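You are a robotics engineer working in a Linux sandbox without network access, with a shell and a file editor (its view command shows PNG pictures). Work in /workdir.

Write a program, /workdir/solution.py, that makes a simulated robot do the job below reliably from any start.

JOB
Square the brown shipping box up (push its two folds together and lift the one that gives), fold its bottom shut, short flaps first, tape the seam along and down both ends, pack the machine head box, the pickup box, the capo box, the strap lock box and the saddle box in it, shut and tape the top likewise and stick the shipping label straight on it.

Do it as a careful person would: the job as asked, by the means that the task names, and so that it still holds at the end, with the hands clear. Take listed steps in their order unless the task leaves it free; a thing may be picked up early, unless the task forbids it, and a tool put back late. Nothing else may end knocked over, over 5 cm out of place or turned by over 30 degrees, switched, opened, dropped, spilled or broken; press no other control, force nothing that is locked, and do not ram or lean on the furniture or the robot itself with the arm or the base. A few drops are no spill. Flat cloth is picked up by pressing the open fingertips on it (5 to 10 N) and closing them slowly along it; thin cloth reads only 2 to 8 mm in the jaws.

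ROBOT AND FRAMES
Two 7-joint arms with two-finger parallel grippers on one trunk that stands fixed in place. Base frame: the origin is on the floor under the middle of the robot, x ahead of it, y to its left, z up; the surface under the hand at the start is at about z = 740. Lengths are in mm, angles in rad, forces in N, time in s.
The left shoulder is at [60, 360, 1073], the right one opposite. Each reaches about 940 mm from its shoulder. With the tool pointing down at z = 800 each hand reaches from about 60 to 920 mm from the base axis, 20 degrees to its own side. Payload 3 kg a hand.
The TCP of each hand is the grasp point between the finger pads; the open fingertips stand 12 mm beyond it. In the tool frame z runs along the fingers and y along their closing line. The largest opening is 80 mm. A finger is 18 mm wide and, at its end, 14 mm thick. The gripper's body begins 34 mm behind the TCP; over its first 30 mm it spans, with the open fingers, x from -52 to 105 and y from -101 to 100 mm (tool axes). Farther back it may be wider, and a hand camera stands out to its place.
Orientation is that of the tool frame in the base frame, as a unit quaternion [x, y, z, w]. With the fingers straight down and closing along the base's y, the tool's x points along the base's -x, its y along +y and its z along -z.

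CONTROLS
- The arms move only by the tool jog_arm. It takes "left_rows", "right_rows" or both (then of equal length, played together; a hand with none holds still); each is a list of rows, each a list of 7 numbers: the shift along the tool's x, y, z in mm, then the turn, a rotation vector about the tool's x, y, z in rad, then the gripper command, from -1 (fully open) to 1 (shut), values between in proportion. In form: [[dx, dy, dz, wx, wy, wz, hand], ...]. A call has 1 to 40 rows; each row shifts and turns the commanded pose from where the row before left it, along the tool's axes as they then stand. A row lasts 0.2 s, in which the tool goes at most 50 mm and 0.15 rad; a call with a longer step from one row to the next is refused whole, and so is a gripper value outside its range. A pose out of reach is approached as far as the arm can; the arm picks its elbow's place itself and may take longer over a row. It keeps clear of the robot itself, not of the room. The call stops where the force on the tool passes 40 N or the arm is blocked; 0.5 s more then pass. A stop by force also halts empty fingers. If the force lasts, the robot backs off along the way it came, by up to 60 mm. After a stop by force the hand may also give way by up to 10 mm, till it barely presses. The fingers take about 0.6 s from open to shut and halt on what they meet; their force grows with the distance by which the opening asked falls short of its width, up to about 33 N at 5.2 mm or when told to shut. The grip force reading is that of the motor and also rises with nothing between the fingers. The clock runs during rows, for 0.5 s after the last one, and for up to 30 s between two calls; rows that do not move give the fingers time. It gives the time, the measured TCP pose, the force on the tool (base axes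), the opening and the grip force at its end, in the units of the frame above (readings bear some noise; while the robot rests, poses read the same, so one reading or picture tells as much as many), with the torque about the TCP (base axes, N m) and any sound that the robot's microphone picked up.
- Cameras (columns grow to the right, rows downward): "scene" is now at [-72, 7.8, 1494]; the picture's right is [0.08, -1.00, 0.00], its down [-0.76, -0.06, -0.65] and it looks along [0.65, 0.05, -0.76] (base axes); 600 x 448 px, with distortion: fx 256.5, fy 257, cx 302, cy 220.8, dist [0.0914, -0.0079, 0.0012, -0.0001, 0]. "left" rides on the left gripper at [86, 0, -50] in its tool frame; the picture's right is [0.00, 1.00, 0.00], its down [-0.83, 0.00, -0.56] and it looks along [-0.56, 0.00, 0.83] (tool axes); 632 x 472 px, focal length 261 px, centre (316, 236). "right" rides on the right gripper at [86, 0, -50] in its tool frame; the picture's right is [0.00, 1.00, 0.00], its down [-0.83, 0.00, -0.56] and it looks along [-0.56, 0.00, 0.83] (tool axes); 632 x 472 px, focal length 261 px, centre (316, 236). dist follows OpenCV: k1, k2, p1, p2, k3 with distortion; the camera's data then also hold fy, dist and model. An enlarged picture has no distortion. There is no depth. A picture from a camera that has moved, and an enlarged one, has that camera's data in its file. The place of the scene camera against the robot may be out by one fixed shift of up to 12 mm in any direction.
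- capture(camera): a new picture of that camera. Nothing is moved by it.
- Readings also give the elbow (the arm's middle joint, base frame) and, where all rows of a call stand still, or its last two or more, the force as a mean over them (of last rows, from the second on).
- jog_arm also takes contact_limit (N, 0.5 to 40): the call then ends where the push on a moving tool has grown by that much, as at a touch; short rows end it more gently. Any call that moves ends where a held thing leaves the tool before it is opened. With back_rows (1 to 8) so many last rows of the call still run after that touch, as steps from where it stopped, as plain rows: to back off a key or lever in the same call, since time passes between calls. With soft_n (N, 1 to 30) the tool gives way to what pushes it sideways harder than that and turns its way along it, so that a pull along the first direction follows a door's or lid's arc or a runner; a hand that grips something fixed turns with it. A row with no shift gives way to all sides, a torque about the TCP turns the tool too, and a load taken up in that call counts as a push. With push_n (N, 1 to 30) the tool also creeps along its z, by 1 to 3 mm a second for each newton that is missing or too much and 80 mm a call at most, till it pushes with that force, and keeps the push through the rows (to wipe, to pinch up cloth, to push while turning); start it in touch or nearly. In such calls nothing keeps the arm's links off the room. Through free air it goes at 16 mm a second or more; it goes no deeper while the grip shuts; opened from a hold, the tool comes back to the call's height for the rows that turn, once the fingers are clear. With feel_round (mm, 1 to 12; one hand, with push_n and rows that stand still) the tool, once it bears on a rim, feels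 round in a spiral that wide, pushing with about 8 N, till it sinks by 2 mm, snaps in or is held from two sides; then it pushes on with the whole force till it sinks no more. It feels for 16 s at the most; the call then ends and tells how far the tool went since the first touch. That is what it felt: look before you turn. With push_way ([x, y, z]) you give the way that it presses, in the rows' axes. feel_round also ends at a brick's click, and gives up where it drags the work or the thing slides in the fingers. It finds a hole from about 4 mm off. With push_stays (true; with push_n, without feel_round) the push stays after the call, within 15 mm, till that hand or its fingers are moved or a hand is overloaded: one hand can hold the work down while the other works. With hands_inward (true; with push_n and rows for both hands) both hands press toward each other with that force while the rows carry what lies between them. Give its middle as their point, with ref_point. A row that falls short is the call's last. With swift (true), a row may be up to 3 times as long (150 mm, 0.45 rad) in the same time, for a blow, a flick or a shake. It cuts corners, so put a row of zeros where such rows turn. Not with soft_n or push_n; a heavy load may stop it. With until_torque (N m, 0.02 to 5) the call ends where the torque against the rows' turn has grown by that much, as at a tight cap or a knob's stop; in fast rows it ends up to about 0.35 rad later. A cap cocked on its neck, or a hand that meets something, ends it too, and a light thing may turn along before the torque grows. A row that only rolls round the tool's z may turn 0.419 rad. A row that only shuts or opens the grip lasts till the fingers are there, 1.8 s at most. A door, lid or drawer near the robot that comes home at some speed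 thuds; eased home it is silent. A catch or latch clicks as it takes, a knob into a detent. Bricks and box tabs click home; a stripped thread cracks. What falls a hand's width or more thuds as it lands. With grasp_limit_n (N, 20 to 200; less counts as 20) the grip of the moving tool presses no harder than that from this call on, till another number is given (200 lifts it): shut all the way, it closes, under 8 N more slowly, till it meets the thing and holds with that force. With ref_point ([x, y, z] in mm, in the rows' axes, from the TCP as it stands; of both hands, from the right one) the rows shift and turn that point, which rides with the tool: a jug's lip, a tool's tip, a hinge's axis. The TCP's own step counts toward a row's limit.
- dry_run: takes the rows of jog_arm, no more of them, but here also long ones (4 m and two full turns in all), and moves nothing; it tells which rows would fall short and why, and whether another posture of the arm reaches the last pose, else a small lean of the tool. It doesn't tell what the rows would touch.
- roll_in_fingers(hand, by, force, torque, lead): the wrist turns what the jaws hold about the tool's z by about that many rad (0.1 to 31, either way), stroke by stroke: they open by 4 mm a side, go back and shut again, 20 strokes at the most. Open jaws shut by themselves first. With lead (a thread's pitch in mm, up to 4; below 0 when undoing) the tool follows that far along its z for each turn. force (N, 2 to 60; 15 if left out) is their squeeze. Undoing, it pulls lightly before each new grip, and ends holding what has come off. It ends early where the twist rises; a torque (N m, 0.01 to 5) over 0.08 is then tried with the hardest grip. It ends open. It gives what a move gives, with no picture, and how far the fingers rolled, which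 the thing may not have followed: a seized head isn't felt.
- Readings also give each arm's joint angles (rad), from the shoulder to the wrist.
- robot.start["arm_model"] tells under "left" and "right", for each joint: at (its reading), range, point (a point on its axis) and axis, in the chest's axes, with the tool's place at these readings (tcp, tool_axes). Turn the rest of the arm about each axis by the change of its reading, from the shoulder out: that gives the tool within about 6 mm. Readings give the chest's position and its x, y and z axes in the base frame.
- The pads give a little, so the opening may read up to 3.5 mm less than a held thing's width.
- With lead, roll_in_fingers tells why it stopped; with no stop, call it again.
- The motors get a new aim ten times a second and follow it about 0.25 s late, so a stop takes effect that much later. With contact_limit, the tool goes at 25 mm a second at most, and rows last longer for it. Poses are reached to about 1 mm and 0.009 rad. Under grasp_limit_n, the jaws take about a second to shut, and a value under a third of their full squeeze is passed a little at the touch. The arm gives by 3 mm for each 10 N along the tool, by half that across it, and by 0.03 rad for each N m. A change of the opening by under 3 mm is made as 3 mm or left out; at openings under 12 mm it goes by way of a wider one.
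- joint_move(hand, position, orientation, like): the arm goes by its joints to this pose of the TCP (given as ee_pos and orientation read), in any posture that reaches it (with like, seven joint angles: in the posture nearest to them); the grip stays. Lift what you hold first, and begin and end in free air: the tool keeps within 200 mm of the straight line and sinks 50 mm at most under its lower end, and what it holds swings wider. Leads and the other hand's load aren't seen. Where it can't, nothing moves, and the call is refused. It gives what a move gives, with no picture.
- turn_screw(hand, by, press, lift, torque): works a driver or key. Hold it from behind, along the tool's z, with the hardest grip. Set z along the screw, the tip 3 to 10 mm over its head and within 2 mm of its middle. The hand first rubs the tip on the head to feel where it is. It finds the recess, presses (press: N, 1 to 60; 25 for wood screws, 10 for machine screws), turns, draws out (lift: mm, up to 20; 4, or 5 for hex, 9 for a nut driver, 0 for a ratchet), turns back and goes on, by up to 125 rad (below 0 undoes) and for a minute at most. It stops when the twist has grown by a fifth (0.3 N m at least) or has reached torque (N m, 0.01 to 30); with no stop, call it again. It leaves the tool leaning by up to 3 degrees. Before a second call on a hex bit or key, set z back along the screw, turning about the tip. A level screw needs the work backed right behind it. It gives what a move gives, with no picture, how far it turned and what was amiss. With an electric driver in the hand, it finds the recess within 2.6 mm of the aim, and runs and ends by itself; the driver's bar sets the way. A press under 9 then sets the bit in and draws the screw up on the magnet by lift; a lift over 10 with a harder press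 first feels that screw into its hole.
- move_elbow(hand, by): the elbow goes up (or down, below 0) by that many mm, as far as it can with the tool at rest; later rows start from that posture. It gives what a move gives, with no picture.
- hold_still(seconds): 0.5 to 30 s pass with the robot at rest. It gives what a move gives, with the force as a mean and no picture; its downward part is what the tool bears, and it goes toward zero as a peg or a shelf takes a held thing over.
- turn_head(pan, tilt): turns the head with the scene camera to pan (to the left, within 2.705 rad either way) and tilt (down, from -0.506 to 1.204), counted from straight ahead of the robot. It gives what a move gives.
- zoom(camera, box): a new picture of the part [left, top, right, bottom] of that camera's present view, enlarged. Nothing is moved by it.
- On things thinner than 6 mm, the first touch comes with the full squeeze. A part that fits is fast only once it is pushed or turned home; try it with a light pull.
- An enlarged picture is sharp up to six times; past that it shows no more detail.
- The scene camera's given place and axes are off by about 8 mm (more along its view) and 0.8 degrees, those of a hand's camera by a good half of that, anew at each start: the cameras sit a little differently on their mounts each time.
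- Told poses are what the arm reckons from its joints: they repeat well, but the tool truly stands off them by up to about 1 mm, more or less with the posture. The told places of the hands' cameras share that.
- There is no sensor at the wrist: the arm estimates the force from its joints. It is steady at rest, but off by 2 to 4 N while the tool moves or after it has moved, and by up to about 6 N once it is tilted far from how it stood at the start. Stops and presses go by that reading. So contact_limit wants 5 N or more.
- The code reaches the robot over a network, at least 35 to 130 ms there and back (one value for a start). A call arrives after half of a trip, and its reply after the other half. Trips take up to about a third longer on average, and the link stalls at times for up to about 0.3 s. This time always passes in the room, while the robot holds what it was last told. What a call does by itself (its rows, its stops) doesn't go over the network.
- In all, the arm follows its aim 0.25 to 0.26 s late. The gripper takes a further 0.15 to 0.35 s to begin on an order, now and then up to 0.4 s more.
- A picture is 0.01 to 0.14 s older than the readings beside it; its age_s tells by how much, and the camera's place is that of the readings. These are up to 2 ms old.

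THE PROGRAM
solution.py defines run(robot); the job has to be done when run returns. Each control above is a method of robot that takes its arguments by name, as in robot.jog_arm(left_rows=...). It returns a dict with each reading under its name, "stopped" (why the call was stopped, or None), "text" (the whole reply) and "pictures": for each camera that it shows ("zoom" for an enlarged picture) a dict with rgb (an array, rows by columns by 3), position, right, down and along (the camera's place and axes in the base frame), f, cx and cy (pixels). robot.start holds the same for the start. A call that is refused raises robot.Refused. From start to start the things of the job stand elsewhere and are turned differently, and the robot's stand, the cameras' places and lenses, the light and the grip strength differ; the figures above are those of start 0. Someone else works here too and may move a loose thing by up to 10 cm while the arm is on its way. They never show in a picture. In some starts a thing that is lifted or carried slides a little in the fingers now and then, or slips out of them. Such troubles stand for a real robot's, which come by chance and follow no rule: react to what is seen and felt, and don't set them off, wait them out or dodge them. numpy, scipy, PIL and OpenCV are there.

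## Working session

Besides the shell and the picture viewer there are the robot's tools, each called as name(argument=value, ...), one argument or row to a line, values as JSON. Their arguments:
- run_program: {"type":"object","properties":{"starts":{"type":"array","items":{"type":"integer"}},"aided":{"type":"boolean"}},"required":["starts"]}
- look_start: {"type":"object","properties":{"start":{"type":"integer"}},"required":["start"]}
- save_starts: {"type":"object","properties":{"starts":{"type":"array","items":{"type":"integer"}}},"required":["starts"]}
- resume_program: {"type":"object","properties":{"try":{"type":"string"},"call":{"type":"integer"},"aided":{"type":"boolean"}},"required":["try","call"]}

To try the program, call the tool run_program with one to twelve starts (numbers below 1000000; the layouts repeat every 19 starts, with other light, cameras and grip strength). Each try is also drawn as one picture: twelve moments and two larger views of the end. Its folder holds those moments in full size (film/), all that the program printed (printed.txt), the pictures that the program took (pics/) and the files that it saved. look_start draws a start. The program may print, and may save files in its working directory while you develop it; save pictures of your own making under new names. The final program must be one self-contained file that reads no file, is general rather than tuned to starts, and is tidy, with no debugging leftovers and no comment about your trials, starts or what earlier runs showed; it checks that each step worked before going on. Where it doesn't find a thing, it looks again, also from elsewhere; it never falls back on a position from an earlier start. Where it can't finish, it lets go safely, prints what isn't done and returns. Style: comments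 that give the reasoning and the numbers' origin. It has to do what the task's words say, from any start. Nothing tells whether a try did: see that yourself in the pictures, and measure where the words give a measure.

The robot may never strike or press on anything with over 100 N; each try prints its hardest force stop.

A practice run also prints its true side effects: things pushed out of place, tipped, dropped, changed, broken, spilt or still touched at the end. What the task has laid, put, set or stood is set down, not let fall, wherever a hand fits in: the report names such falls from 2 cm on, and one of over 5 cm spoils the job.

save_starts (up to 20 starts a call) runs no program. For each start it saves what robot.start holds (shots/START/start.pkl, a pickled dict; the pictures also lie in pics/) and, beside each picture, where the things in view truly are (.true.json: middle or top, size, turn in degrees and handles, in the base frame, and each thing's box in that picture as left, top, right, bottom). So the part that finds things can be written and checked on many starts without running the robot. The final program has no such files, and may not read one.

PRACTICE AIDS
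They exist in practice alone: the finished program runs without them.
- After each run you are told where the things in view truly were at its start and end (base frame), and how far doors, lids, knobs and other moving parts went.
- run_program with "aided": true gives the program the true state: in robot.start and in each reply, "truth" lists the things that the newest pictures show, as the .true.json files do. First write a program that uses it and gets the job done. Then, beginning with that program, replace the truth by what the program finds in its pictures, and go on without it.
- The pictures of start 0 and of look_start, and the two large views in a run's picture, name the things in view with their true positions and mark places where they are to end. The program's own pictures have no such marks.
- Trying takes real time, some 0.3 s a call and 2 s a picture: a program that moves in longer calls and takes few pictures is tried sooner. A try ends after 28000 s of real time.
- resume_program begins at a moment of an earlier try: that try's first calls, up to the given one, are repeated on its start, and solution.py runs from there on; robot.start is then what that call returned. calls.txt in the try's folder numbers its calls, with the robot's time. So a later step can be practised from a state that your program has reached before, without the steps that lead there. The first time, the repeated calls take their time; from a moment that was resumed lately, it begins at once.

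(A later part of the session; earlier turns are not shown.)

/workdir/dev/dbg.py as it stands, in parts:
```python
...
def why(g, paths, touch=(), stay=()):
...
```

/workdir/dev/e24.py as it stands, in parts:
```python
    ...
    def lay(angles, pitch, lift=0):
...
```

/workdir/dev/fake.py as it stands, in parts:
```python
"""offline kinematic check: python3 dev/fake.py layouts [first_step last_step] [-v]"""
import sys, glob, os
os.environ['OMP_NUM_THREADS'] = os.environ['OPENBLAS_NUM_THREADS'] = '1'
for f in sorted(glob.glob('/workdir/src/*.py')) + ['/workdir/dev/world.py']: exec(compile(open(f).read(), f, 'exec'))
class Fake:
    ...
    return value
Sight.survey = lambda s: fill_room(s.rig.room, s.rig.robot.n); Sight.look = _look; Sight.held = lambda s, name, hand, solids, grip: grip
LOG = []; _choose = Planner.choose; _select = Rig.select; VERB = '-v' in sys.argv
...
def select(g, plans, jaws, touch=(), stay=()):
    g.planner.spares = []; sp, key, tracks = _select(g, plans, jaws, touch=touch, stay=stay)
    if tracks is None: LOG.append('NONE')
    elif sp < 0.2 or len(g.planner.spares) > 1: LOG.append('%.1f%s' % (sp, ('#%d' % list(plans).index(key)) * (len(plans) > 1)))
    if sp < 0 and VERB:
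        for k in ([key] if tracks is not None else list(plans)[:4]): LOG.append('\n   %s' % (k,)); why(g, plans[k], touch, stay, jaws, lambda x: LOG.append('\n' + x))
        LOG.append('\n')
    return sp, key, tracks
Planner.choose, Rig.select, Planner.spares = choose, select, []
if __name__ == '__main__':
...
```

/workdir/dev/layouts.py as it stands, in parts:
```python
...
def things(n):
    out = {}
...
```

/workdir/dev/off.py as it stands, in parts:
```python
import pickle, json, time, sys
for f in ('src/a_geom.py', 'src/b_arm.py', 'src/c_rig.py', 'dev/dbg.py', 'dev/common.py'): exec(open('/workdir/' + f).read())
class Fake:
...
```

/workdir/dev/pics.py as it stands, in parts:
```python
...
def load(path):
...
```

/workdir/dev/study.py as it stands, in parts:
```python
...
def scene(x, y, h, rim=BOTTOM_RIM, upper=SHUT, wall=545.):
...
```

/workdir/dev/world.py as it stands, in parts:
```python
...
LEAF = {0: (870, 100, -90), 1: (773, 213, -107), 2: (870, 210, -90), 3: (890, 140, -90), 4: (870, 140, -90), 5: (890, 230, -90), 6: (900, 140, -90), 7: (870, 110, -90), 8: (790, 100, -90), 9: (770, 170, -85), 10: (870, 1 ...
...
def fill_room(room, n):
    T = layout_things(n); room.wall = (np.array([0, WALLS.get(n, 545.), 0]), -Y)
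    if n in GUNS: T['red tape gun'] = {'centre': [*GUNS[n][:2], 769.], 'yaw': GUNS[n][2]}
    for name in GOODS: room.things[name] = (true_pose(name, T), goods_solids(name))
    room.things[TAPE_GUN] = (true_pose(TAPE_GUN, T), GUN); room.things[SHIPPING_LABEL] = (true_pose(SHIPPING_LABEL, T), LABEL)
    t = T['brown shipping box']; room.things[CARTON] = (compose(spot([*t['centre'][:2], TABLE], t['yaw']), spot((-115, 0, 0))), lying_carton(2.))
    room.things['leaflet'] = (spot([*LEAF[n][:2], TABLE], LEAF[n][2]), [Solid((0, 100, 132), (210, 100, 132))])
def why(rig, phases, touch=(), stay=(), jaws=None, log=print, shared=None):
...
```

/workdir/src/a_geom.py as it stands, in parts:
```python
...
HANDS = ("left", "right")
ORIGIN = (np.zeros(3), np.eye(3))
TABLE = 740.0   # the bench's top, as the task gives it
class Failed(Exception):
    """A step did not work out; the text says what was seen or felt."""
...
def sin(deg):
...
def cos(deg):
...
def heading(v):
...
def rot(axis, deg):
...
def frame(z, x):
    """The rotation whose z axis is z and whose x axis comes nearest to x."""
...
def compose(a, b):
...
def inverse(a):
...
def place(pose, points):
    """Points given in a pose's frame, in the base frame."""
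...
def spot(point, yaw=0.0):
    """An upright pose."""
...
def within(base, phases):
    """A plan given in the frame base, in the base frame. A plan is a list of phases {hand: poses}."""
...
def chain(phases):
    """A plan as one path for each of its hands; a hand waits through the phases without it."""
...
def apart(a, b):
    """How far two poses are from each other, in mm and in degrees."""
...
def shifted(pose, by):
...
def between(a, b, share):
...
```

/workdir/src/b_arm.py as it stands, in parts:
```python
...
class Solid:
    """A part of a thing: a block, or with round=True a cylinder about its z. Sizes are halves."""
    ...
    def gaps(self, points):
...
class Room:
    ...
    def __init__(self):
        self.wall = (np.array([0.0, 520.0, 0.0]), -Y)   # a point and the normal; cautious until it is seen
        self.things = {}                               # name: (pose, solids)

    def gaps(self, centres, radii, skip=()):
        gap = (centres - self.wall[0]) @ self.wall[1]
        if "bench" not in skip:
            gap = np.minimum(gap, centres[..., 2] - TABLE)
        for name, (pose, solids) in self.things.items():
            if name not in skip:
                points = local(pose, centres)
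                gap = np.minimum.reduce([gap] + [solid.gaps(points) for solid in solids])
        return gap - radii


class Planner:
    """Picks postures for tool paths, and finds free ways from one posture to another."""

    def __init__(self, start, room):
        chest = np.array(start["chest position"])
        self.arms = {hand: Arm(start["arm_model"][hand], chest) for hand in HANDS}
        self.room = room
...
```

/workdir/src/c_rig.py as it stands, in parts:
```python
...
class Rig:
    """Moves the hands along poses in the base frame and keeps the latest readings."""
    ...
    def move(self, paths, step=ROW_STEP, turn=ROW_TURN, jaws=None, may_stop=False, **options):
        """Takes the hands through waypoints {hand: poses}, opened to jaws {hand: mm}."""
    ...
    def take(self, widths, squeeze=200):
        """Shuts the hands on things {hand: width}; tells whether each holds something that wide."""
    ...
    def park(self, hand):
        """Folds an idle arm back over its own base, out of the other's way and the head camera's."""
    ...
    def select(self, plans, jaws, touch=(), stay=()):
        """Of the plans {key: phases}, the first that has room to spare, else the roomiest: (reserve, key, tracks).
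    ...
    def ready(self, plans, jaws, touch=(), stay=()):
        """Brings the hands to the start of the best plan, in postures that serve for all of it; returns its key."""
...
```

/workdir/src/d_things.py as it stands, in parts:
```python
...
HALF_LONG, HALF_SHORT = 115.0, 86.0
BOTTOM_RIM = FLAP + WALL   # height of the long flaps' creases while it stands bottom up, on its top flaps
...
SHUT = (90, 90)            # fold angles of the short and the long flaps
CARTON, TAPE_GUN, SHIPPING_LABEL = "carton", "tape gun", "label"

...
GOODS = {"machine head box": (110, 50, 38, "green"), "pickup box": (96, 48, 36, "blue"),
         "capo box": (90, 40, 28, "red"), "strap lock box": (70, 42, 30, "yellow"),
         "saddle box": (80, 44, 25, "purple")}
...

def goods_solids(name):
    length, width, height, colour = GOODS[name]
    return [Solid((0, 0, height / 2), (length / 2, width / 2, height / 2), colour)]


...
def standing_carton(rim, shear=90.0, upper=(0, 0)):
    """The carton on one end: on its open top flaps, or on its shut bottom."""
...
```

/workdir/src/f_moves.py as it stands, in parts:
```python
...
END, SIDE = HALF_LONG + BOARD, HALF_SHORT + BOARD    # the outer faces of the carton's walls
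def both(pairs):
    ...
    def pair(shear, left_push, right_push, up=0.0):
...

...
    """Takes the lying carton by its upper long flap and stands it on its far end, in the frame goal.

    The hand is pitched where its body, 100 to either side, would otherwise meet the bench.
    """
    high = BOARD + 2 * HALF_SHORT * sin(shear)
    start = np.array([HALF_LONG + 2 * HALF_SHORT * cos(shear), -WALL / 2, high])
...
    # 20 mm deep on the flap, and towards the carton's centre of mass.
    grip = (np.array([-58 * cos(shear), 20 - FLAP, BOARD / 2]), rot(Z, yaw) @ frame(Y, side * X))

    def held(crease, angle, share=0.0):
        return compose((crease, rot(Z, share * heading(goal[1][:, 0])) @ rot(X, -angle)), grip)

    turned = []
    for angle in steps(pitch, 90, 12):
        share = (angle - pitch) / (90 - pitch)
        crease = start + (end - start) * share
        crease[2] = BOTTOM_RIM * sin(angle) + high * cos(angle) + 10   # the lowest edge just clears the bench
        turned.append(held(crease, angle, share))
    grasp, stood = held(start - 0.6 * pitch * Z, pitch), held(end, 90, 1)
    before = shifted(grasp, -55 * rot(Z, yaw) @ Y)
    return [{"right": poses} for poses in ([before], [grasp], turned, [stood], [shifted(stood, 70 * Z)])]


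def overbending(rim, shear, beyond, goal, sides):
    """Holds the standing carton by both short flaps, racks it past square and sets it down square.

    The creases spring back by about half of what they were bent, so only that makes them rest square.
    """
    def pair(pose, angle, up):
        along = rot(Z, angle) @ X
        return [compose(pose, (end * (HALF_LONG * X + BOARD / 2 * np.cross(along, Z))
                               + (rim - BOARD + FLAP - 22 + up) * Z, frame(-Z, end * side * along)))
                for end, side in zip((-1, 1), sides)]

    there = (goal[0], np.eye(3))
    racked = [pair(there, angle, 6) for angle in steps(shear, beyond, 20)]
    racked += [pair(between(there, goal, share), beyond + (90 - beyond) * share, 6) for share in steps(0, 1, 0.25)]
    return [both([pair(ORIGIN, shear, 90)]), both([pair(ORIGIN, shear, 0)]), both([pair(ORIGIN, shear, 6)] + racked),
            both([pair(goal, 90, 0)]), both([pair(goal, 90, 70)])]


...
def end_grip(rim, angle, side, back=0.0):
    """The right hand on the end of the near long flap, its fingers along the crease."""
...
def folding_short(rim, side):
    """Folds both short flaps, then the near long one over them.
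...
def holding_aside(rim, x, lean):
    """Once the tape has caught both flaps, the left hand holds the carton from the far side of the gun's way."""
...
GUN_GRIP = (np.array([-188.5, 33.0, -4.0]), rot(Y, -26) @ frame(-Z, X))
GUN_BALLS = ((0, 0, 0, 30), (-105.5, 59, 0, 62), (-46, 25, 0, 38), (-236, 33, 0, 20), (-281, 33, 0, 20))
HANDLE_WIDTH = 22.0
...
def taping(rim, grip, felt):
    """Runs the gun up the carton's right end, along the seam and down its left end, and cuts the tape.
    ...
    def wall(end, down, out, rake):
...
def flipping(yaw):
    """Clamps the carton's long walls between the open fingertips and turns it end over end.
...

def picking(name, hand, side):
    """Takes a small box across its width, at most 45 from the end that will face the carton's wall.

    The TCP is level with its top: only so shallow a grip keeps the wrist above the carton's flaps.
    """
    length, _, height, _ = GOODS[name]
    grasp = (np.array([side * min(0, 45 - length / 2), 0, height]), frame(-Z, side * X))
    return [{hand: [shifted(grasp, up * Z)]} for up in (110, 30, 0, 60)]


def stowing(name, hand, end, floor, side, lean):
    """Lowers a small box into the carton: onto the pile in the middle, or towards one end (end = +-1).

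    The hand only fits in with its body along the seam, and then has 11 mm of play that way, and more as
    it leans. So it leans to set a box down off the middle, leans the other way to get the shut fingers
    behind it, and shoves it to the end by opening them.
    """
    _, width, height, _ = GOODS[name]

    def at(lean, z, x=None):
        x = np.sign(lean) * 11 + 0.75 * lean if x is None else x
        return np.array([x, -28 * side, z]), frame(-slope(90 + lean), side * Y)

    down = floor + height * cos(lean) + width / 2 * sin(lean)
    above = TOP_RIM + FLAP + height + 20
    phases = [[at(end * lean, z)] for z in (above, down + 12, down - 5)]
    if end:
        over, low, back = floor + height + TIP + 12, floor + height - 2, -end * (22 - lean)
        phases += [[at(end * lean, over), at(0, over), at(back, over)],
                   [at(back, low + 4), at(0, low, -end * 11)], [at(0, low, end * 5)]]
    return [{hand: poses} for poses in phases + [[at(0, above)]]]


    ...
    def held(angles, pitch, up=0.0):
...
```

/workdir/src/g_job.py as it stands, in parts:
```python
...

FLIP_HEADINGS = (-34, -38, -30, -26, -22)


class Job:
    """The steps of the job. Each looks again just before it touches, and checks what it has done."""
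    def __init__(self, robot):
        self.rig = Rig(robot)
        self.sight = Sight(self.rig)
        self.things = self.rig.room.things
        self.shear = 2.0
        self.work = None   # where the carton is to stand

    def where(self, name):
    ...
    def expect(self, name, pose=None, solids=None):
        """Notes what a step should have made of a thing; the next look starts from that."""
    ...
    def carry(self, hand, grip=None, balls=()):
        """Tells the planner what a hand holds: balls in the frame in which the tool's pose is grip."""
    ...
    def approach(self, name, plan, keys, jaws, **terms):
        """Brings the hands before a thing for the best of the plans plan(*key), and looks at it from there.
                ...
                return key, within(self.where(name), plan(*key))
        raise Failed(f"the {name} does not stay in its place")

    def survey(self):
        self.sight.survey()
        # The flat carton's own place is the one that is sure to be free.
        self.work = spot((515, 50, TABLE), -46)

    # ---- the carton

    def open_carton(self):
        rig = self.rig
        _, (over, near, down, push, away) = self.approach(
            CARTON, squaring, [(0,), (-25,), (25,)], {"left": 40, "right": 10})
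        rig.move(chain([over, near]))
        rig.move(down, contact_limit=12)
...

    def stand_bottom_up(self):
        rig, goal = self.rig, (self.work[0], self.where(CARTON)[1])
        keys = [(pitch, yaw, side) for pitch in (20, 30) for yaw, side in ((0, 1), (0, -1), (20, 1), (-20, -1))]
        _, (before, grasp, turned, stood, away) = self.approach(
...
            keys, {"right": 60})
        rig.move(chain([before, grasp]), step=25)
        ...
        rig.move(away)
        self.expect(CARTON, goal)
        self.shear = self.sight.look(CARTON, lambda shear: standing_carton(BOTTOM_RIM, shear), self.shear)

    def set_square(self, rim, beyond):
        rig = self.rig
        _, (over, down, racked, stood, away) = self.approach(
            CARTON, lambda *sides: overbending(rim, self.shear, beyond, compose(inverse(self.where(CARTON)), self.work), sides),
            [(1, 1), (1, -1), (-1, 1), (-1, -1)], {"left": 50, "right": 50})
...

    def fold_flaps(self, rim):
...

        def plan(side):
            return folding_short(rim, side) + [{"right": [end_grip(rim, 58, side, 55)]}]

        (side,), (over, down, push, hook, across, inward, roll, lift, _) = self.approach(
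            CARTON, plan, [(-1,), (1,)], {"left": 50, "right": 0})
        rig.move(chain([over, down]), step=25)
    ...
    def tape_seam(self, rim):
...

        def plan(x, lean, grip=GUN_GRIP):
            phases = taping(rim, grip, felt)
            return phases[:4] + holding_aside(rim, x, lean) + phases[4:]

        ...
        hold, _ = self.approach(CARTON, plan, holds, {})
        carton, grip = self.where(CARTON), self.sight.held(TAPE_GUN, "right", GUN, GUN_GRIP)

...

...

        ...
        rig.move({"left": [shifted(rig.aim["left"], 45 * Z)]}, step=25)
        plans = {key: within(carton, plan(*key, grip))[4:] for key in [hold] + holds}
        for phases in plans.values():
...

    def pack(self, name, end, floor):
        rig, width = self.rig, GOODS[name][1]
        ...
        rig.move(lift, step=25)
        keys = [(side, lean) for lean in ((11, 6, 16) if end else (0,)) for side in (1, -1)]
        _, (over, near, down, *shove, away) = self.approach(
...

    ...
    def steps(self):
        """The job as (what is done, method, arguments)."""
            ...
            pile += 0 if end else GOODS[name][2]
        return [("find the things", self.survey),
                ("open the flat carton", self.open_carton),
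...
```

```bash
cd /workdir
cat > /tmp/s6.py <<'EOF'
exec(open('/workdir/dev/study.py').read())
def pick(name, hand, side, pitch):
    length, _, height, _ = GOODS[name]
    grasp = (np.array([side * min(0, 45 - length / 2), 0, height-(2 if pitch else 0)]), rot(Y,pitch)@frame(-Z, side * X))
    return [{hand: [shifted(grasp, up * Z)]} for up in (90, 30, 0, 60)]
def f(n):
    job=scene(515,50,-46,TOP_RIM,(0,0)); c=job.things[CARTON]; fill_room(job.rig.room,n); job.things[CARTON]=c
    if n in (16,18): job.things[CARTON]=(spot((590,60,TABLE),-55),c[1])
    out=[]
    for name in GOODS:
        p=job.where(name)[0]
        plans={(h,s,pt):within(job.where(name),pick(name,h,s,pt)) for pt in (0,15,-15,30,-30,45,-45) for h in HANDS for s in (1,-1)}
        sp,key,tr=job.rig.select(plans,{h:GOODS[name][1]+22 for h in HANDS},[name])
        if sp<0.2 or key[2] or key[0]!='left': out.append('%s(%d,%d) %.1f %s'%(name[:4],p[0],p[1],sp,key))
        del job.things[name]
    return 'L%d '%n+'; '.join(out)
with Pool(2) as p: print('\n'.join(p.map(f,range(19))))
EOF
time python3 /tmp/s6.py
```

```text
L0 sadd(742,114) 0.8 ('left', 1, -15)
L1 pick(325,374) 0.9 ('right', 1, 0); capo(446,464) 0.1 ('left', 1, -45)
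L2 pick(362,564) 0.8 ('left', -1, -15)
L3 capo(626,448) 0.5 ('left', -1, 30); sadd(731,27) 0.3 ('right', 1, 30)
L4 sadd(809,172) 1.1 ('left', -1, -15)
L5 
L6 stra(798,248) 0.9 ('left', 1, -15); sadd(821,36) -0.3 ('left', 1, -45)
L7 stra(803,151) 0.3 ('left', -1, 45); sadd(788,-21) -9.0 None
L8 pick(304,435) 1.2 ('left', 1, -30); stra(706,172) -9.0 None
L9 pick(297,440) 0.6 ('right', 1, 15); capo(703,165) 0.0 ('left', 1, 30); sadd(647,50) -9.0 None
L10 sadd(720,15) 0.2 ('left', 1, 30)
L11 sadd(691,-63) -9.0 None
L12 pick(320,425) 0.5 ('right', 1, -15); stra(664,444) -0.2 ('left', 1, -15); sadd(632,67) -9.0 None
L13 mach(616,475) -9.0 None; pick(463,466) 0.7 ('left', 1, 15); sadd(739,86) 0.7 ('left', 1, -15)
L14 sadd(812,98) -9.0 None
L15 
L16 capo(788,535) -9.0 None
L17 stra(610,221) 0.0 ('left', -1, 45)
L18 sadd(867,140) -9.0 None
real	0m40.871s
user	1m19.337s
sys	0m0.168s
```

```bash
cd /workdir; cat > /tmp/s7.py <<'EOF'
exec(open('/tmp/s6.py').read().split('def f(n)')[0])
for n,name in [(7,'saddle box'),(8,'strap lock box'),(9,'saddle box'),(11,'saddle box'),(12,'saddle box'),(13,'machine head box'),(14,'saddle box'),(16,'capo box'),(18,'saddle box'),(1,'capo box')]:
    job=scene(515,50,-46,TOP_RIM,(0,0)); c=job.things[CARTON]; fill_room(job.rig.room,n); job.things[CARTON]=c
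    if n in (16,18): job.things[CARTON]=(spot((590,60,TABLE),-55),c[1])
    for g in GOODS:
        if g==name: break
        del job.things[g]
    p=job.where(name); print('L',n,name,p[0],heading(p[1][:,0]))
    for h in HANDS:
        for s in (1,-1):
            for pt in (0,):
                why(job.rig,within(p,pick(name,h,s,pt)),[name],jaws={h:GOODS[name][1]+22},log=lambda x: print(x) if 'mutual' not in x else 0)
EOF
time python3 /tmp/s7.py
```

```text
L 7 saddle box [788. -21. 740.] -13.000000000000002
     left first pose unreachable [788. -21. 855.]
     left first pose unreachable [788. -21. 855.]
     r res -2.7 (j4 0.15 ph0) clear -15 ph0 [leaflet -15 link7] q0 [ 0.4  1.5  0.4  0.3 -0.4  1.5 -2.4]
     r res -2.9 (j4 -0.01 ph2) clear 16 ph2 [carton 16 link4] q0 [-2.6 -1.5  2.6  0.3  0.5  1.5  0.6]
L 8 strap lock box [706. 172. 740.] -102.0
     l res 1.1 (j7 0.25 ph2) clear -9 ph0 [leaflet -9 link6] q0 [ 0.   0.7  0.3  1.7 -0.3  0.8  1.8]
     l res 2.9 (j2 0.47 ph2) clear -9 ph0 [leaflet -9 link6] q0 [-2.  -1.1  2.   1.6  1.1  1.2 -2.1]
     right first pose unreachable [706. 172. 860.]
     right first pose unreachable [706. 172. 860.]
L 9 saddle box [647.  50. 740.] -29.000000000000004
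     l res 2.9 (j7 0.80 ph0) clear -42 ph1 [carton -42 link6] q0 [-0.   0.7  0.6  1.7 -0.5  0.8 -2.8]
     l res 2.9 (j2 0.82 ph2) clear -42 ph1 [carton -42 link6] q0 [-0.1  0.7  0.6  1.7 -0.6  0.9  0.3]
     r res -0.5 (j2 0.06 ph2) clear -42 ph2 [carton -42 link6] q0 [-1.7 -1.6  1.6  1.4  1.6  1.5 -2.6]
     r res 0.1 (j2 0.13 ph2) clear -42 ph2 [carton -42 link6] q0 [-1.7 -1.5  1.7  1.4  1.5  1.5  0.6]
L 11 saddle box [691. -63. 740.] 75.0
     l res 0.0 (j2 0.12 ph2) clear -24 ph0 [leaflet -24 link6] q0 [-1.9 -1.5  1.7  1.1  1.4  1.5 -1.7]
     l res 1.0 (j7 0.24 ph0) clear -24 ph0 [leaflet -24 link6] q0 [ 0.7  0.9 -0.1  1.2  0.1  1.   1.8]
     r res 0.1 (j7 0.14 ph0) clear -24 ph0 [leaflet -24 link6] q0 [-0.3  1.1  1.1  1.5 -1.   1.1 -3.5]
     r res 0.8 (j2 0.22 ph2) clear -24 ph0 [leaflet -24 link6] q0 [-0.4  1.4  1.4  1.5 -1.4  1.4 -0.3]
L 12 saddle box [632.  67. 740.] 167.0
     l res 2.9 (j2 0.88 ph2) clear -41 ph1 [carton -41 link6] q0 [-0.1  0.7  0.6  1.8 -0.5  0.8  0.6]
     l res 2.9 (j2 0.87 ph2) clear -41 ph1 [carton -41 link6] q0 [-0.1  0.7  0.6  1.8 -0.5  0.8 -2.6]
     r res 2.9 (j2 0.80 ph2) clear -41 ph2 [carton -41 link6] q0 [ 0.6  0.8  0.   1.5 -0.   0.9  0.9]
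     r res 2.9 (j2 0.79 ph2) clear -41 ph2 [carton -41 link6] q0 [ 0.7  0.8 -0.1  1.5  0.1  0.9 -2.3]
L 13 machine head box [616. 475. 740.] 23.000000000000004
     l res -0.5 (j7 0.06 ph2) clear -15 ph0 [wall -15 link6] q0 [-2.3 -0.7  2.1  2.1  0.8  0.8 -3.5]
     l res 2.8 (j4 0.92 ph0) clear -23 ph0 [wall -23 link6] q0 [ 0.2  0.4 -0.4  2.1  0.3  0.7  0. ]
     right first pose unreachable [606.8 471.1 868. ]
     right first pose unreachable [625.2 478.9 868. ]
L 14 saddle box [812.  98. 740.] 102.0
     l res 0.2 (j2 0.34 ph2) clear -20 ph0 [leaflet -20 link6] q0 [ 0.6  1.2 -0.5  0.8  0.5  1.2 -1.2]
     l res -0.2 (j2 0.09 ph2) clear -20 ph0 [leaflet -20 link6] q0 [-2.4 -1.5  1.8  0.7  1.4  1.5  1.8]
     right first pose unreachable [812.  98. 855.]
     right first pose unreachable [812.  98. 855.]
L 16 capo box [788. 535. 740.] 15.999999999999996
     l res 2.0 (j7 0.36 ph2) clear -36 ph0 [wall -36 link6] q0 [ 0.   0.9 -0.4  1.3  0.4  1.  -3.3]
     l res 0.2 (j1 0.15 ph2) clear -36 ph0 [wall -36 link6] q0 [-2.7 -1.4  1.8  1.2  1.4  1.4 -0.4]
     right first pose unreachable [788. 535. 858.]
     right first pose unreachable [788. 535. 858.]
L 18 saddle box [867. 140. 740.] 34.00000000000001
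     left first pose unreachable [867. 140. 855.]
     left first pose unreachable [867. 140. 855.]
     right first pose unreachable [867. 140. 855.]
     right first pose unreachable [867. 140. 855.]
L 1 capo box [446. 464. 740.] 168.0
     l res -0.1 (j1 0.19 ph2) clear 3 ph0 [wall 3 link6] q0 [-2.  -0.1  1.8  2.7  0.2  0.4 -0.6]
     l res -0.2 (j2 0.09 ph2) clear 3 ph0 [wall 3 link6] q0 [ 1.4  1.6 -1.6  2.6  1.6  1.6  1.8]
     right first pose unreachable [446. 464. 858.]
     right first pose unreachable [446. 464. 858.]
real	0m7.148s
user	0m7.070s
sys	0m0.076s
```

```bash
cd /workdir; python3 - <<'EOF'
import json,glob
for n in range(19):
    for f in sorted(glob.glob('shots/%d/pics/*.true.json'%n)):
        for t in json.load(open(f))['things']:
            if not any(k in t['name'] for k in ('brown','head box','pickup box','capo box','strap lock box','saddle box','tape gun','shipping label')): print(n,f[-20:],t)
EOF
python3 dev/mont.py /tmp/m.png 4 0.8 shots/{1,12,13,16,18,14,11,7}/pics/000_scene.png
```

```text
1 s/000_left.true.json {'name': 'shipping box leaflet', 'centre': [865.0, 185.0, 873.0], 'size': [420.0, 193.0, 265.0], 'yaw': -107.0, 'tilt': 0, 'foot_top_z': [740.0, 1005.0], 'box': [81, 317, 322, 472]}
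1 /000_right.true.json {'name': 'shipping box leaflet', 'centre': [865.0, 185.0, 873.0], 'size': [420.0, 193.0, 265.0], 'yaw': -107.0, 'tilt': 0, 'foot_top_z': [740.0, 1005.0], 'box': [251, 191, 608, 464]}
1 /000_scene.true.json {'name': 'shipping box leaflet', 'centre': [865.0, 185.0, 873.0], 'size': [420.0, 193.0, 265.0], 'yaw': -107.0, 'tilt': 0, 'foot_top_z': [740.0, 1005.0], 'box': [221, 80, 326, 183]}
12 s/000_left.true.json {'name': 'shipping box leaflet', 'centre': [875.0, 124.0, 873.0], 'size': [420.0, 193.0, 265.0], 'yaw': -75.0, 'tilt': 0, 'foot_top_z': [740.0, 1005.0], 'box': [71, 300, 298, 467]}
12 /000_right.true.json {'name': 'shipping box leaflet', 'centre': [875.0, 124.0, 873.0], 'size': [420.0, 193.0, 265.0], 'yaw': -75.0, 'tilt': 0, 'foot_top_z': [740.0, 1005.0], 'box': [255, 181, 632, 462]}
12 /000_scene.true.json {'name': 'shipping box leaflet', 'centre': [875.0, 124.0, 873.0], 'size': [420.0, 193.0, 265.0], 'yaw': -75.0, 'tilt': 0, 'foot_top_z': [740.0, 1005.0], 'box': [241, 102, 346, 182]}
```

View /tmp/m.png

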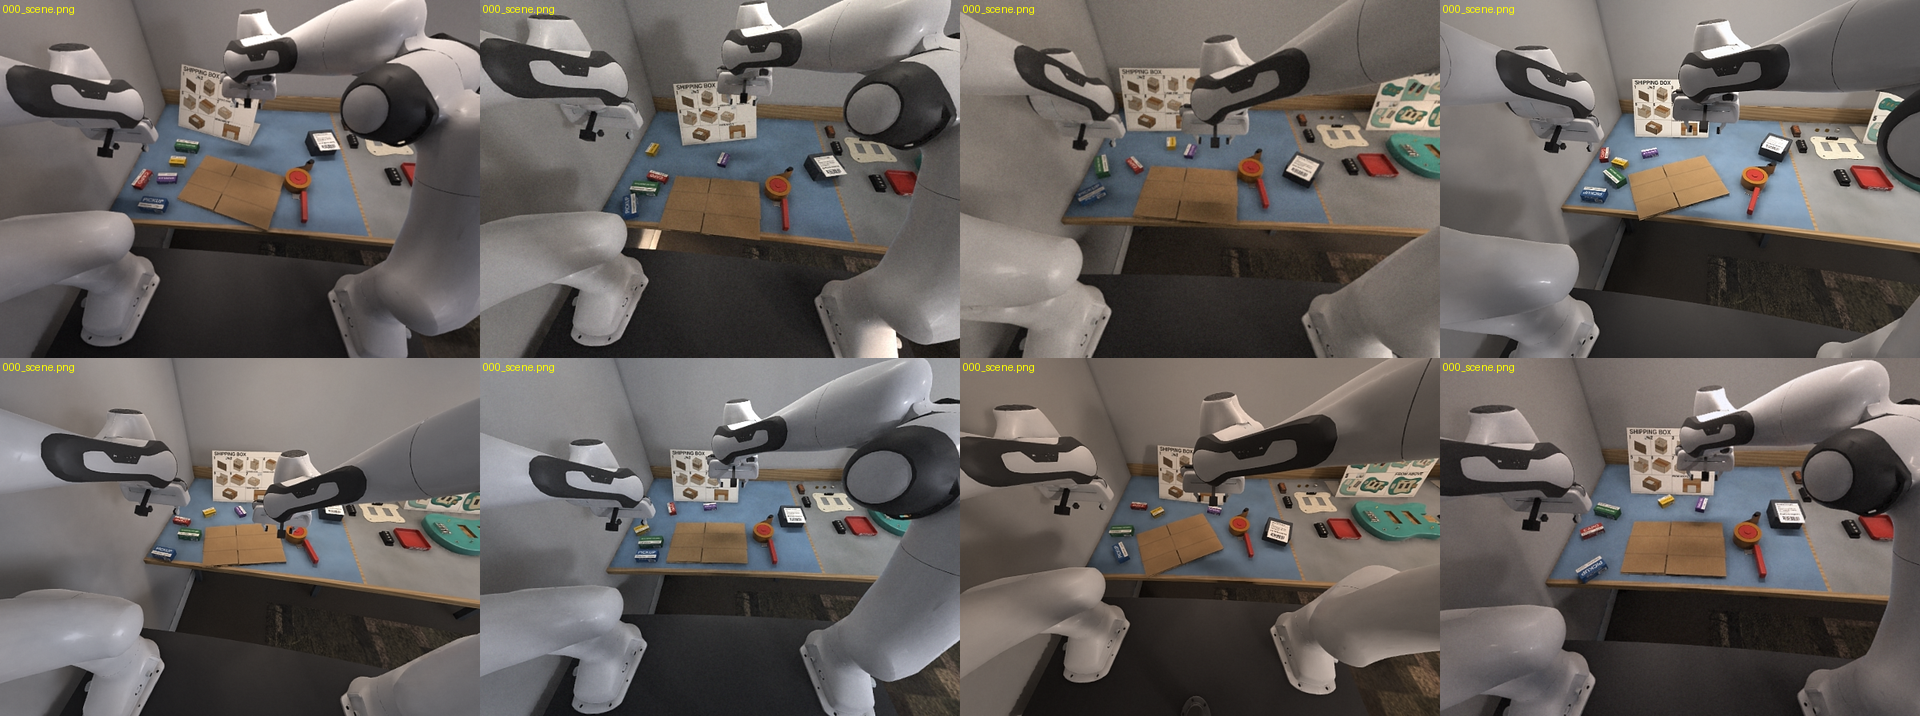

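```bash
cd /workdir; python3 - <<'EOF'
p='src/d_things.py'; s=open(p).read()
s=s.replace('''CARTON, TAPE_GUN, SHIPPING_LABEL = "carton", "tape gun", "label"''','''CARTON, TAPE_GUN, SHIPPING_LABEL, LEAFLET = "carton", "tape gun", "label", "leaflet"''')
s=s.replace('''

def goods_solids(name):''','''
# The leaflet is an A3 board that leans back on a prop. Its frame: the middle of its foot, y to the back.
LEAFLET_LEAN = 27.0
LEAFLET_BOARD = [Solid(rot(X, -LEAFLET_LEAN) @ [0, 2, 148.5], (210, 2, 148.5), "white", rot(X, -LEAFLET_LEAN)),
                 Solid((0, 140, 60), (210, 55, 60))]


def goods_solids(name):''')
open(p,'w').write(s)

p='src/b_arm.py'; s=open(p).read()
s=s.replace('''        self.things = {}                               # name: (pose, solids)
''','''        self.front = (np.array([450.0, 0.0, 0.0]), X)   # the bench's near edge, likewise
        self.things = {}                               # name: (pose, solids)
''')
s=s.replace('''        return gap - radii

''','''        return gap - radii

    def space(self, pose, half, skip):
        """How far a footprint of that half length and width would be from the things; under 0 if off the bench."""
        points = place(pose, [(x, y, 20) for x in steps(-half[0], half[0], 25) for y in steps(-half[1], half[1], 25)])
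        inside = ((points - self.front[0]) @ self.front[1]).min()
        return self.gaps(points, 0, ["bench", *skip]).min() if inside > 0 else inside

''')
open(p,'w').write(s)

p='src/f_moves.py'; s=open(p).read()
s=s.replace('''    there = (goal[0], np.eye(3))
    racked = [pair(there, angle, 6) for angle in steps(shear, beyond, 20)]
    racked += [pair(between(there, goal, share), beyond + (90 - beyond) * share, 6) for share in steps(0, 1, 0.25)]
    return [both([pair(ORIGIN, shear, 90)]), both([pair(ORIGIN, shear, 0)]), both([pair(ORIGIN, shear, 6)] + racked),
''','''    racked = [pair(ORIGIN, angle, 6) for angle in steps(shear, beyond, 20)]
    racked += [pair(between(ORIGIN, goal, share), beyond + (90 - beyond) * share, 6) for share in steps(0, 1, 0.25)]
    return [both([pair(ORIGIN, shear, 90)]), both([pair(ORIGIN, shear, 0)]), both(racked),
''')
s=s.replace('def standing_up(shear, goal, pitch, yaw, side):','def standing_up(shear, pitch, yaw, side):')
s=s.replace('''and stands it on its far end, in the frame goal.''','''and stands it on its top flaps, where it lay.''')
s=s.replace('''    end = place(goal, [HALF_SHORT * cos(shear), HALF_SHORT * sin(shear), BOTTOM_RIM + 0.5])
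''','''    end = np.array([HALF_LONG + 2 * HALF_SHORT * cos(shear), HALF_SHORT * sin(shear), BOTTOM_RIM + 0.5])
''')
s=s.replace('''    def held(crease, angle, share=0.0):
        return compose((crease, rot(Z, share * heading(goal[1][:, 0])) @ rot(X, -angle)), grip)
''','''    def held(crease, angle):
        return compose((crease, rot(X, -angle)), grip)
''').replace("turned.append(held(crease, angle, share))","turned.append(held(crease, angle))").replace("held(end, 90, 1)","held(end, 90)")
a=s.index('def picking('); b=s.index('def stowing(')
s=s[:a]+'''def goods_grip(name, side, pitch=0.0):
    """The hand across a small box's width, at most 45 from the end that will face the carton's wall.

    The TCP is level with its top: only so shallow a grip keeps the wrist above the carton's flaps.
    """
    length, _, height, _ = GOODS[name]
    return (np.array([side * min(0, 45 - length / 2), 0, height - abs(pitch) / 8]),
            rot(Y, pitch) @ frame(-Z, side * X))


def picking(hand, grip, yaw=0.0):
    """Comes down on a small box, or sets it down. At a yaw, the box swings into line as the jaws shut."""
    p, R = grip[0], rot(Z, yaw) @ grip[1]
    return [{hand: [(p + by, R)]} for by in (70 * Z - 40 * R[:, 2], 30 * Z, 0 * Z, 60 * Z)]


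'''+s[b:]
open(p,'w').write(s)

p='src/g_job.py'; s=open(p).read()
s=s.replace('''FLIP_HEADINGS = (-34, -38, -30, -26, -22)
''','''# Both arms reach the carton's ends and the gun's whole run only near this place, and with the seam
# about at the heading that best_heading gives. The clamp that turns it over needs a flatter one.
BEST_PLACE = np.array([515.0, 45.0, TABLE])
FLIP_HEADINGS = (-34, -38, -30, -26, -22)
HOLDS = ((0, 40), (-40, 40), (40, 40), (0, 30), (0, 55))   # where, and at what lean, the carton is held aside


def best_heading(point):
    return -46 - 0.09 * (point[0] - BEST_PLACE[0])


def grid(middle, reach):
    """Points on the bench round a middle, 20 apart."""
    return [middle + [x, y, 0] for x in steps(-reach, reach, 20) for y in steps(-reach, reach, 20)]


def folding(rim, side):
    """The short flaps' plan, with the right hand's way out after the long ones."""
    return folding_short(rim, side) + [{"right": [end_grip(rim, 58, side, 55)]}]


def taping_held(rim, grip, felt, hold):
    phases = taping(rim, grip, felt)
    return phases[:4] + holding_aside(rim, *hold) + phases[4:]
''')
s=s.replace('''        self.work = None   # where the carton is to stand
''','')
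a=s.index('    def survey(self):'); b=s.index('    # ---- the carton')
s=s[:a]+'''    def reserve_at(self, pose, rim):
        """The least that the arms would have to spare in shutting the carton there, and in turning it over."""
        rig, saved = self.rig, dict(self.things)

        def best(plans, jaws):
            return rig.select({k: within(pose, plan) for k, plan in enumerate(plans)}, jaws, [CARTON])[0]

        self.expect(CARTON, pose, standing_carton(rim))
        reserve = best([folding(rim, side) for side in (-1, 1)], {"left": 50, "right": 0})
        self.expect(CARTON, pose, standing_carton(rim, upper=SHUT))
        if reserve > -1 and rim == BOTTOM_RIM:
            reserve = min(reserve, best([flipping(goal - heading(pose[1][:, 0])) for goal in FLIP_HEADINGS],
                                        {"left": 80, "right": 80}))
        if reserve > -1:
            del self.things[TAPE_GUN]
            self.carry("right", GUN_GRIP, GUN_BALLS)
            reserve = min(reserve, best([taping_held(rim, GUN_GRIP, np.zeros(3), hold) for hold in HOLDS],
                                        {"left": 80, "right": HANDLE_WIDTH}))
            self.carry("right")
        self.things.update(saved)
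        return reserve

    def work_place(self, rim):
        """A free place for the carton at which the arms can shut it."""
        ranked = []
        for point in grid(BEST_PLACE, 120):
            for turn in (0, -5, 5):
                pose = spot(point, best_heading(point) + turn)
                space = self.rig.room.space(pose, (END, SIDE), [CARTON])
                if space > 25:   # the carton's corners sweep that much when it is turned; a hand wants 80
                    ranked.append((np.linalg.norm(point - BEST_PLACE) + 3 * abs(turn) + max(0, 80 - space), pose))
        best = (-1, None)
        for _, pose in sorted(ranked, key=lambda r: r[0])[:40]:
            best = max(best, (self.reserve_at(pose, rim), pose), key=lambda b: b[0])
            if best[0] > 0.2:
                break
        if best[1] is None:
            raise Failed("there is no free place at which the arms can shut the carton")
        return best[1]

'''+s[b:]
s=s.replace('("find the things", self.survey)','("find the things", self.sight.survey)')
s=s.replace("rig, goal = self.rig, (self.work[0], self.where(CARTON)[1])","rig = self.rig")
s=s.replace('''            CARTON, lambda *key: standing_up(self.shear, compose(inverse(self.where(CARTON)), goal), *key),
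            keys, {"right": 60})''','''            CARTON, lambda *key: standing_up(self.shear, *key), keys, {"right": 60})''')
s=s.replace("self.expect(CARTON, goal)","self.expect(CARTON, compose(self.where(CARTON), spot((HALF_LONG + HALF_SHORT * cos(self.shear), 0, 0))))")
s=s.replace('''    def set_square(self, rim, beyond):
        rig = self.rig''','''    def set_square(self, rim, beyond):
        rig, work = self.rig, self.work_place(rim)''').replace("self.work)","work)")
s=s.replace('''
        def plan(side):
            return folding_short(rim, side) + [{"right": [end_grip(rim, 58, side, 55)]}]

''','').replace("CARTON, plan, [(-1,), (1,)]","CARTON, lambda side: folding(rim, side), [(-1,), (1,)]")
a=s.index("\n        def plan(x, lean, grip=GUN_GRIP):"); b=s.index("        carton, grip = ")
s=s[:a]+'''        hold, _ = self.approach(CARTON, lambda *hold: taping_held(rim, GUN_GRIP, felt, hold), HOLDS, {})
'''+s[b:]
s=s.replace("plans = {key: within(carton, plan(*key, grip))[4:] for key in [hold] + holds}","plans = {key: within(carton, taping_held(rim, grip, felt, key))[4:] for key in (hold, *HOLDS)}")
a=s.index('    def pack(self'); b=s.index('        keys = [(side, lean)')
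s=s[:a]+'''    def pick(self, name):
        """Takes a small box up, with the hand upright if it can be. Returns the hand, its grip and its pitch."""
        rig, (length, width, height, _) = self.rig, GOODS[name]
        keys = [(hand, side, pitch, yaw) for pitch in (0, 15, -15, 30, -30, 45, -45) for yaw in (0, 22, -22)
                for hand in HANDS for side in (1, -1)]
        (hand, side, pitch, yaw), (over, near, down, lift) = self.approach(
            name, lambda hand, side, pitch, yaw: picking(hand, goods_grip(name, side, pitch), yaw), keys,
            {hand: min(80, width + 30) for hand in HANDS})
        rig.move(chain([over, near]))
        rig.move(down, contact_limit=8)
        if not rig.take({hand: width}, 20):
            raise Failed(f"the {name} is not in the fingers")
        del self.things[name]
        grip = goods_grip(name, side, pitch)
        self.carry(hand, grip, [(x, 0, height / 2, 32) for x in (25 - length / 2, 0, length / 2 - 25)])
        rig.move(lift, step=25)
        return hand, grip, pitch

    def set_down(self, name, hand, grip):
        """Puts the held box at a free place where the hand can take it upright."""
        rig, (length, width, _, _) = self.rig, GOODS[name]
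        now = compose(rig.aim[hand], inverse(grip))
        handy = np.array([550, 300 if hand == "left" else -100, TABLE])
        places = [spot(point, heading(now[1][:, 0]) + turn) for point in grid(handy, 200) for turn in (0, 45, -45)]
        places = sorted(places, key=lambda pose: np.linalg.norm(pose[0] - handy) / 4
                        - min(100, rig.room.space(pose, (length / 2, width / 2), [])))[:60]
        upright = picking(hand, goods_grip(name, np.sign(grip[1][0, 0])))
        key = rig.ready({k: within(pose, picking(hand, grip) + upright[:3]) for k, pose in enumerate(places)}, {})
        _, near, down, lift = within(places[key], picking(hand, grip))
        rig.move(near, step=25)
        rig.move(down, step=4, contact_limit=6, may_stop=True)
        rig.grip({hand: width + 20})
        self.carry(hand)
        rig.move(lift, step=25)
        self.things[name] = (places[key], goods_solids(name))

    def pack(self, name, end, floor):
        rig, width = self.rig, GOODS[name][1]
        hand, grip, pitch = self.pick(name)
        if pitch:   # only an upright hand fits into the carton
            self.set_down(name, hand, grip)
            hand, grip, pitch = self.pick(name)
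'''+s[b:]
open(p,'w').write(s)

p='dev/world.py'; s=open(p).read()
s=s.replace("room.things['leaflet'] = (spot([*LEAF[n][:2], TABLE], LEAF[n][2]), [Solid((0, 100, 132), (210, 100, 132))])","""room.things[LEAFLET] = (spot([*LEAF[n][:2], TABLE], LEAF[n][2]), LEAFLET_BOARD)
    room.front = (np.array([place(room.things[CARTON][0], [201, 0, 0])[0] - 150, 0, 0]), X)""")
open(p,'w').write(s)
p='dev/study.py'; s=open(p).read()
s=s.replace("[Solid((0, 100, 132), (210, 100, 132))]","LEAFLET_BOARD")
open(p,'w').write(s)
p='dev/fake.py'; s=open(p).read()
s=s.replace("    if tracks is None: LOG.append('NONE')","    if QUIET: return sp, key, tracks\n    if tracks is None: LOG.append('NONE')")
s=s.replace("Planner.choose, Rig.select,","""QUIET = []; _wp = Job.work_place; _ra = Job.reserve_at
def reserve_at(j, pose, rim): r = _ra(j, pose, rim); QUIET.append(r); return r
def work_place(j, rim):
    QUIET.append(-9)
    try: p = _wp(j, rim); LOG.append('W(%d,%d,%d)n%d:%.1f' % (*p[0][:2], heading(p[1][:, 0]), len(QUIET) - 1, max(QUIET))); return p
    finally: QUIET.clear()
Job.work_place, Job.reserve_at = work_place, reserve_at
Planner.choose, Rig.select,""")
s=s.replace("Sight.survey = lambda s: fill_room(s.rig.room, s.rig.robot.n);","Sight.survey = lambda s: (fill_room(s.rig.room, s.rig.robot.n), [s.rig.park(h) for h in HANDS]);")
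open(p,'w').write(s)
EOF
cat > src/h_run.py <<'EOF'


def run(robot):
    job = Job(robot)
    for what, step, *arguments in job.steps():
        step(*arguments)
EOF
time python3 dev/fake.py 6
```

```text
L6 [3 W(535,65,-47)n1:0.3] [5 1.5#4] [6 0.3#2] [7 W(535,65,-47)n1:0.5] [8 0.4#4] [9 -0.1#3] [10 -0.2#0] [12 0.1#80 0.6#43] [14 1.2#4] clock 712 cpu 66
real	1m6.786s
user	1m6.322s
sys	0m0.221s
```

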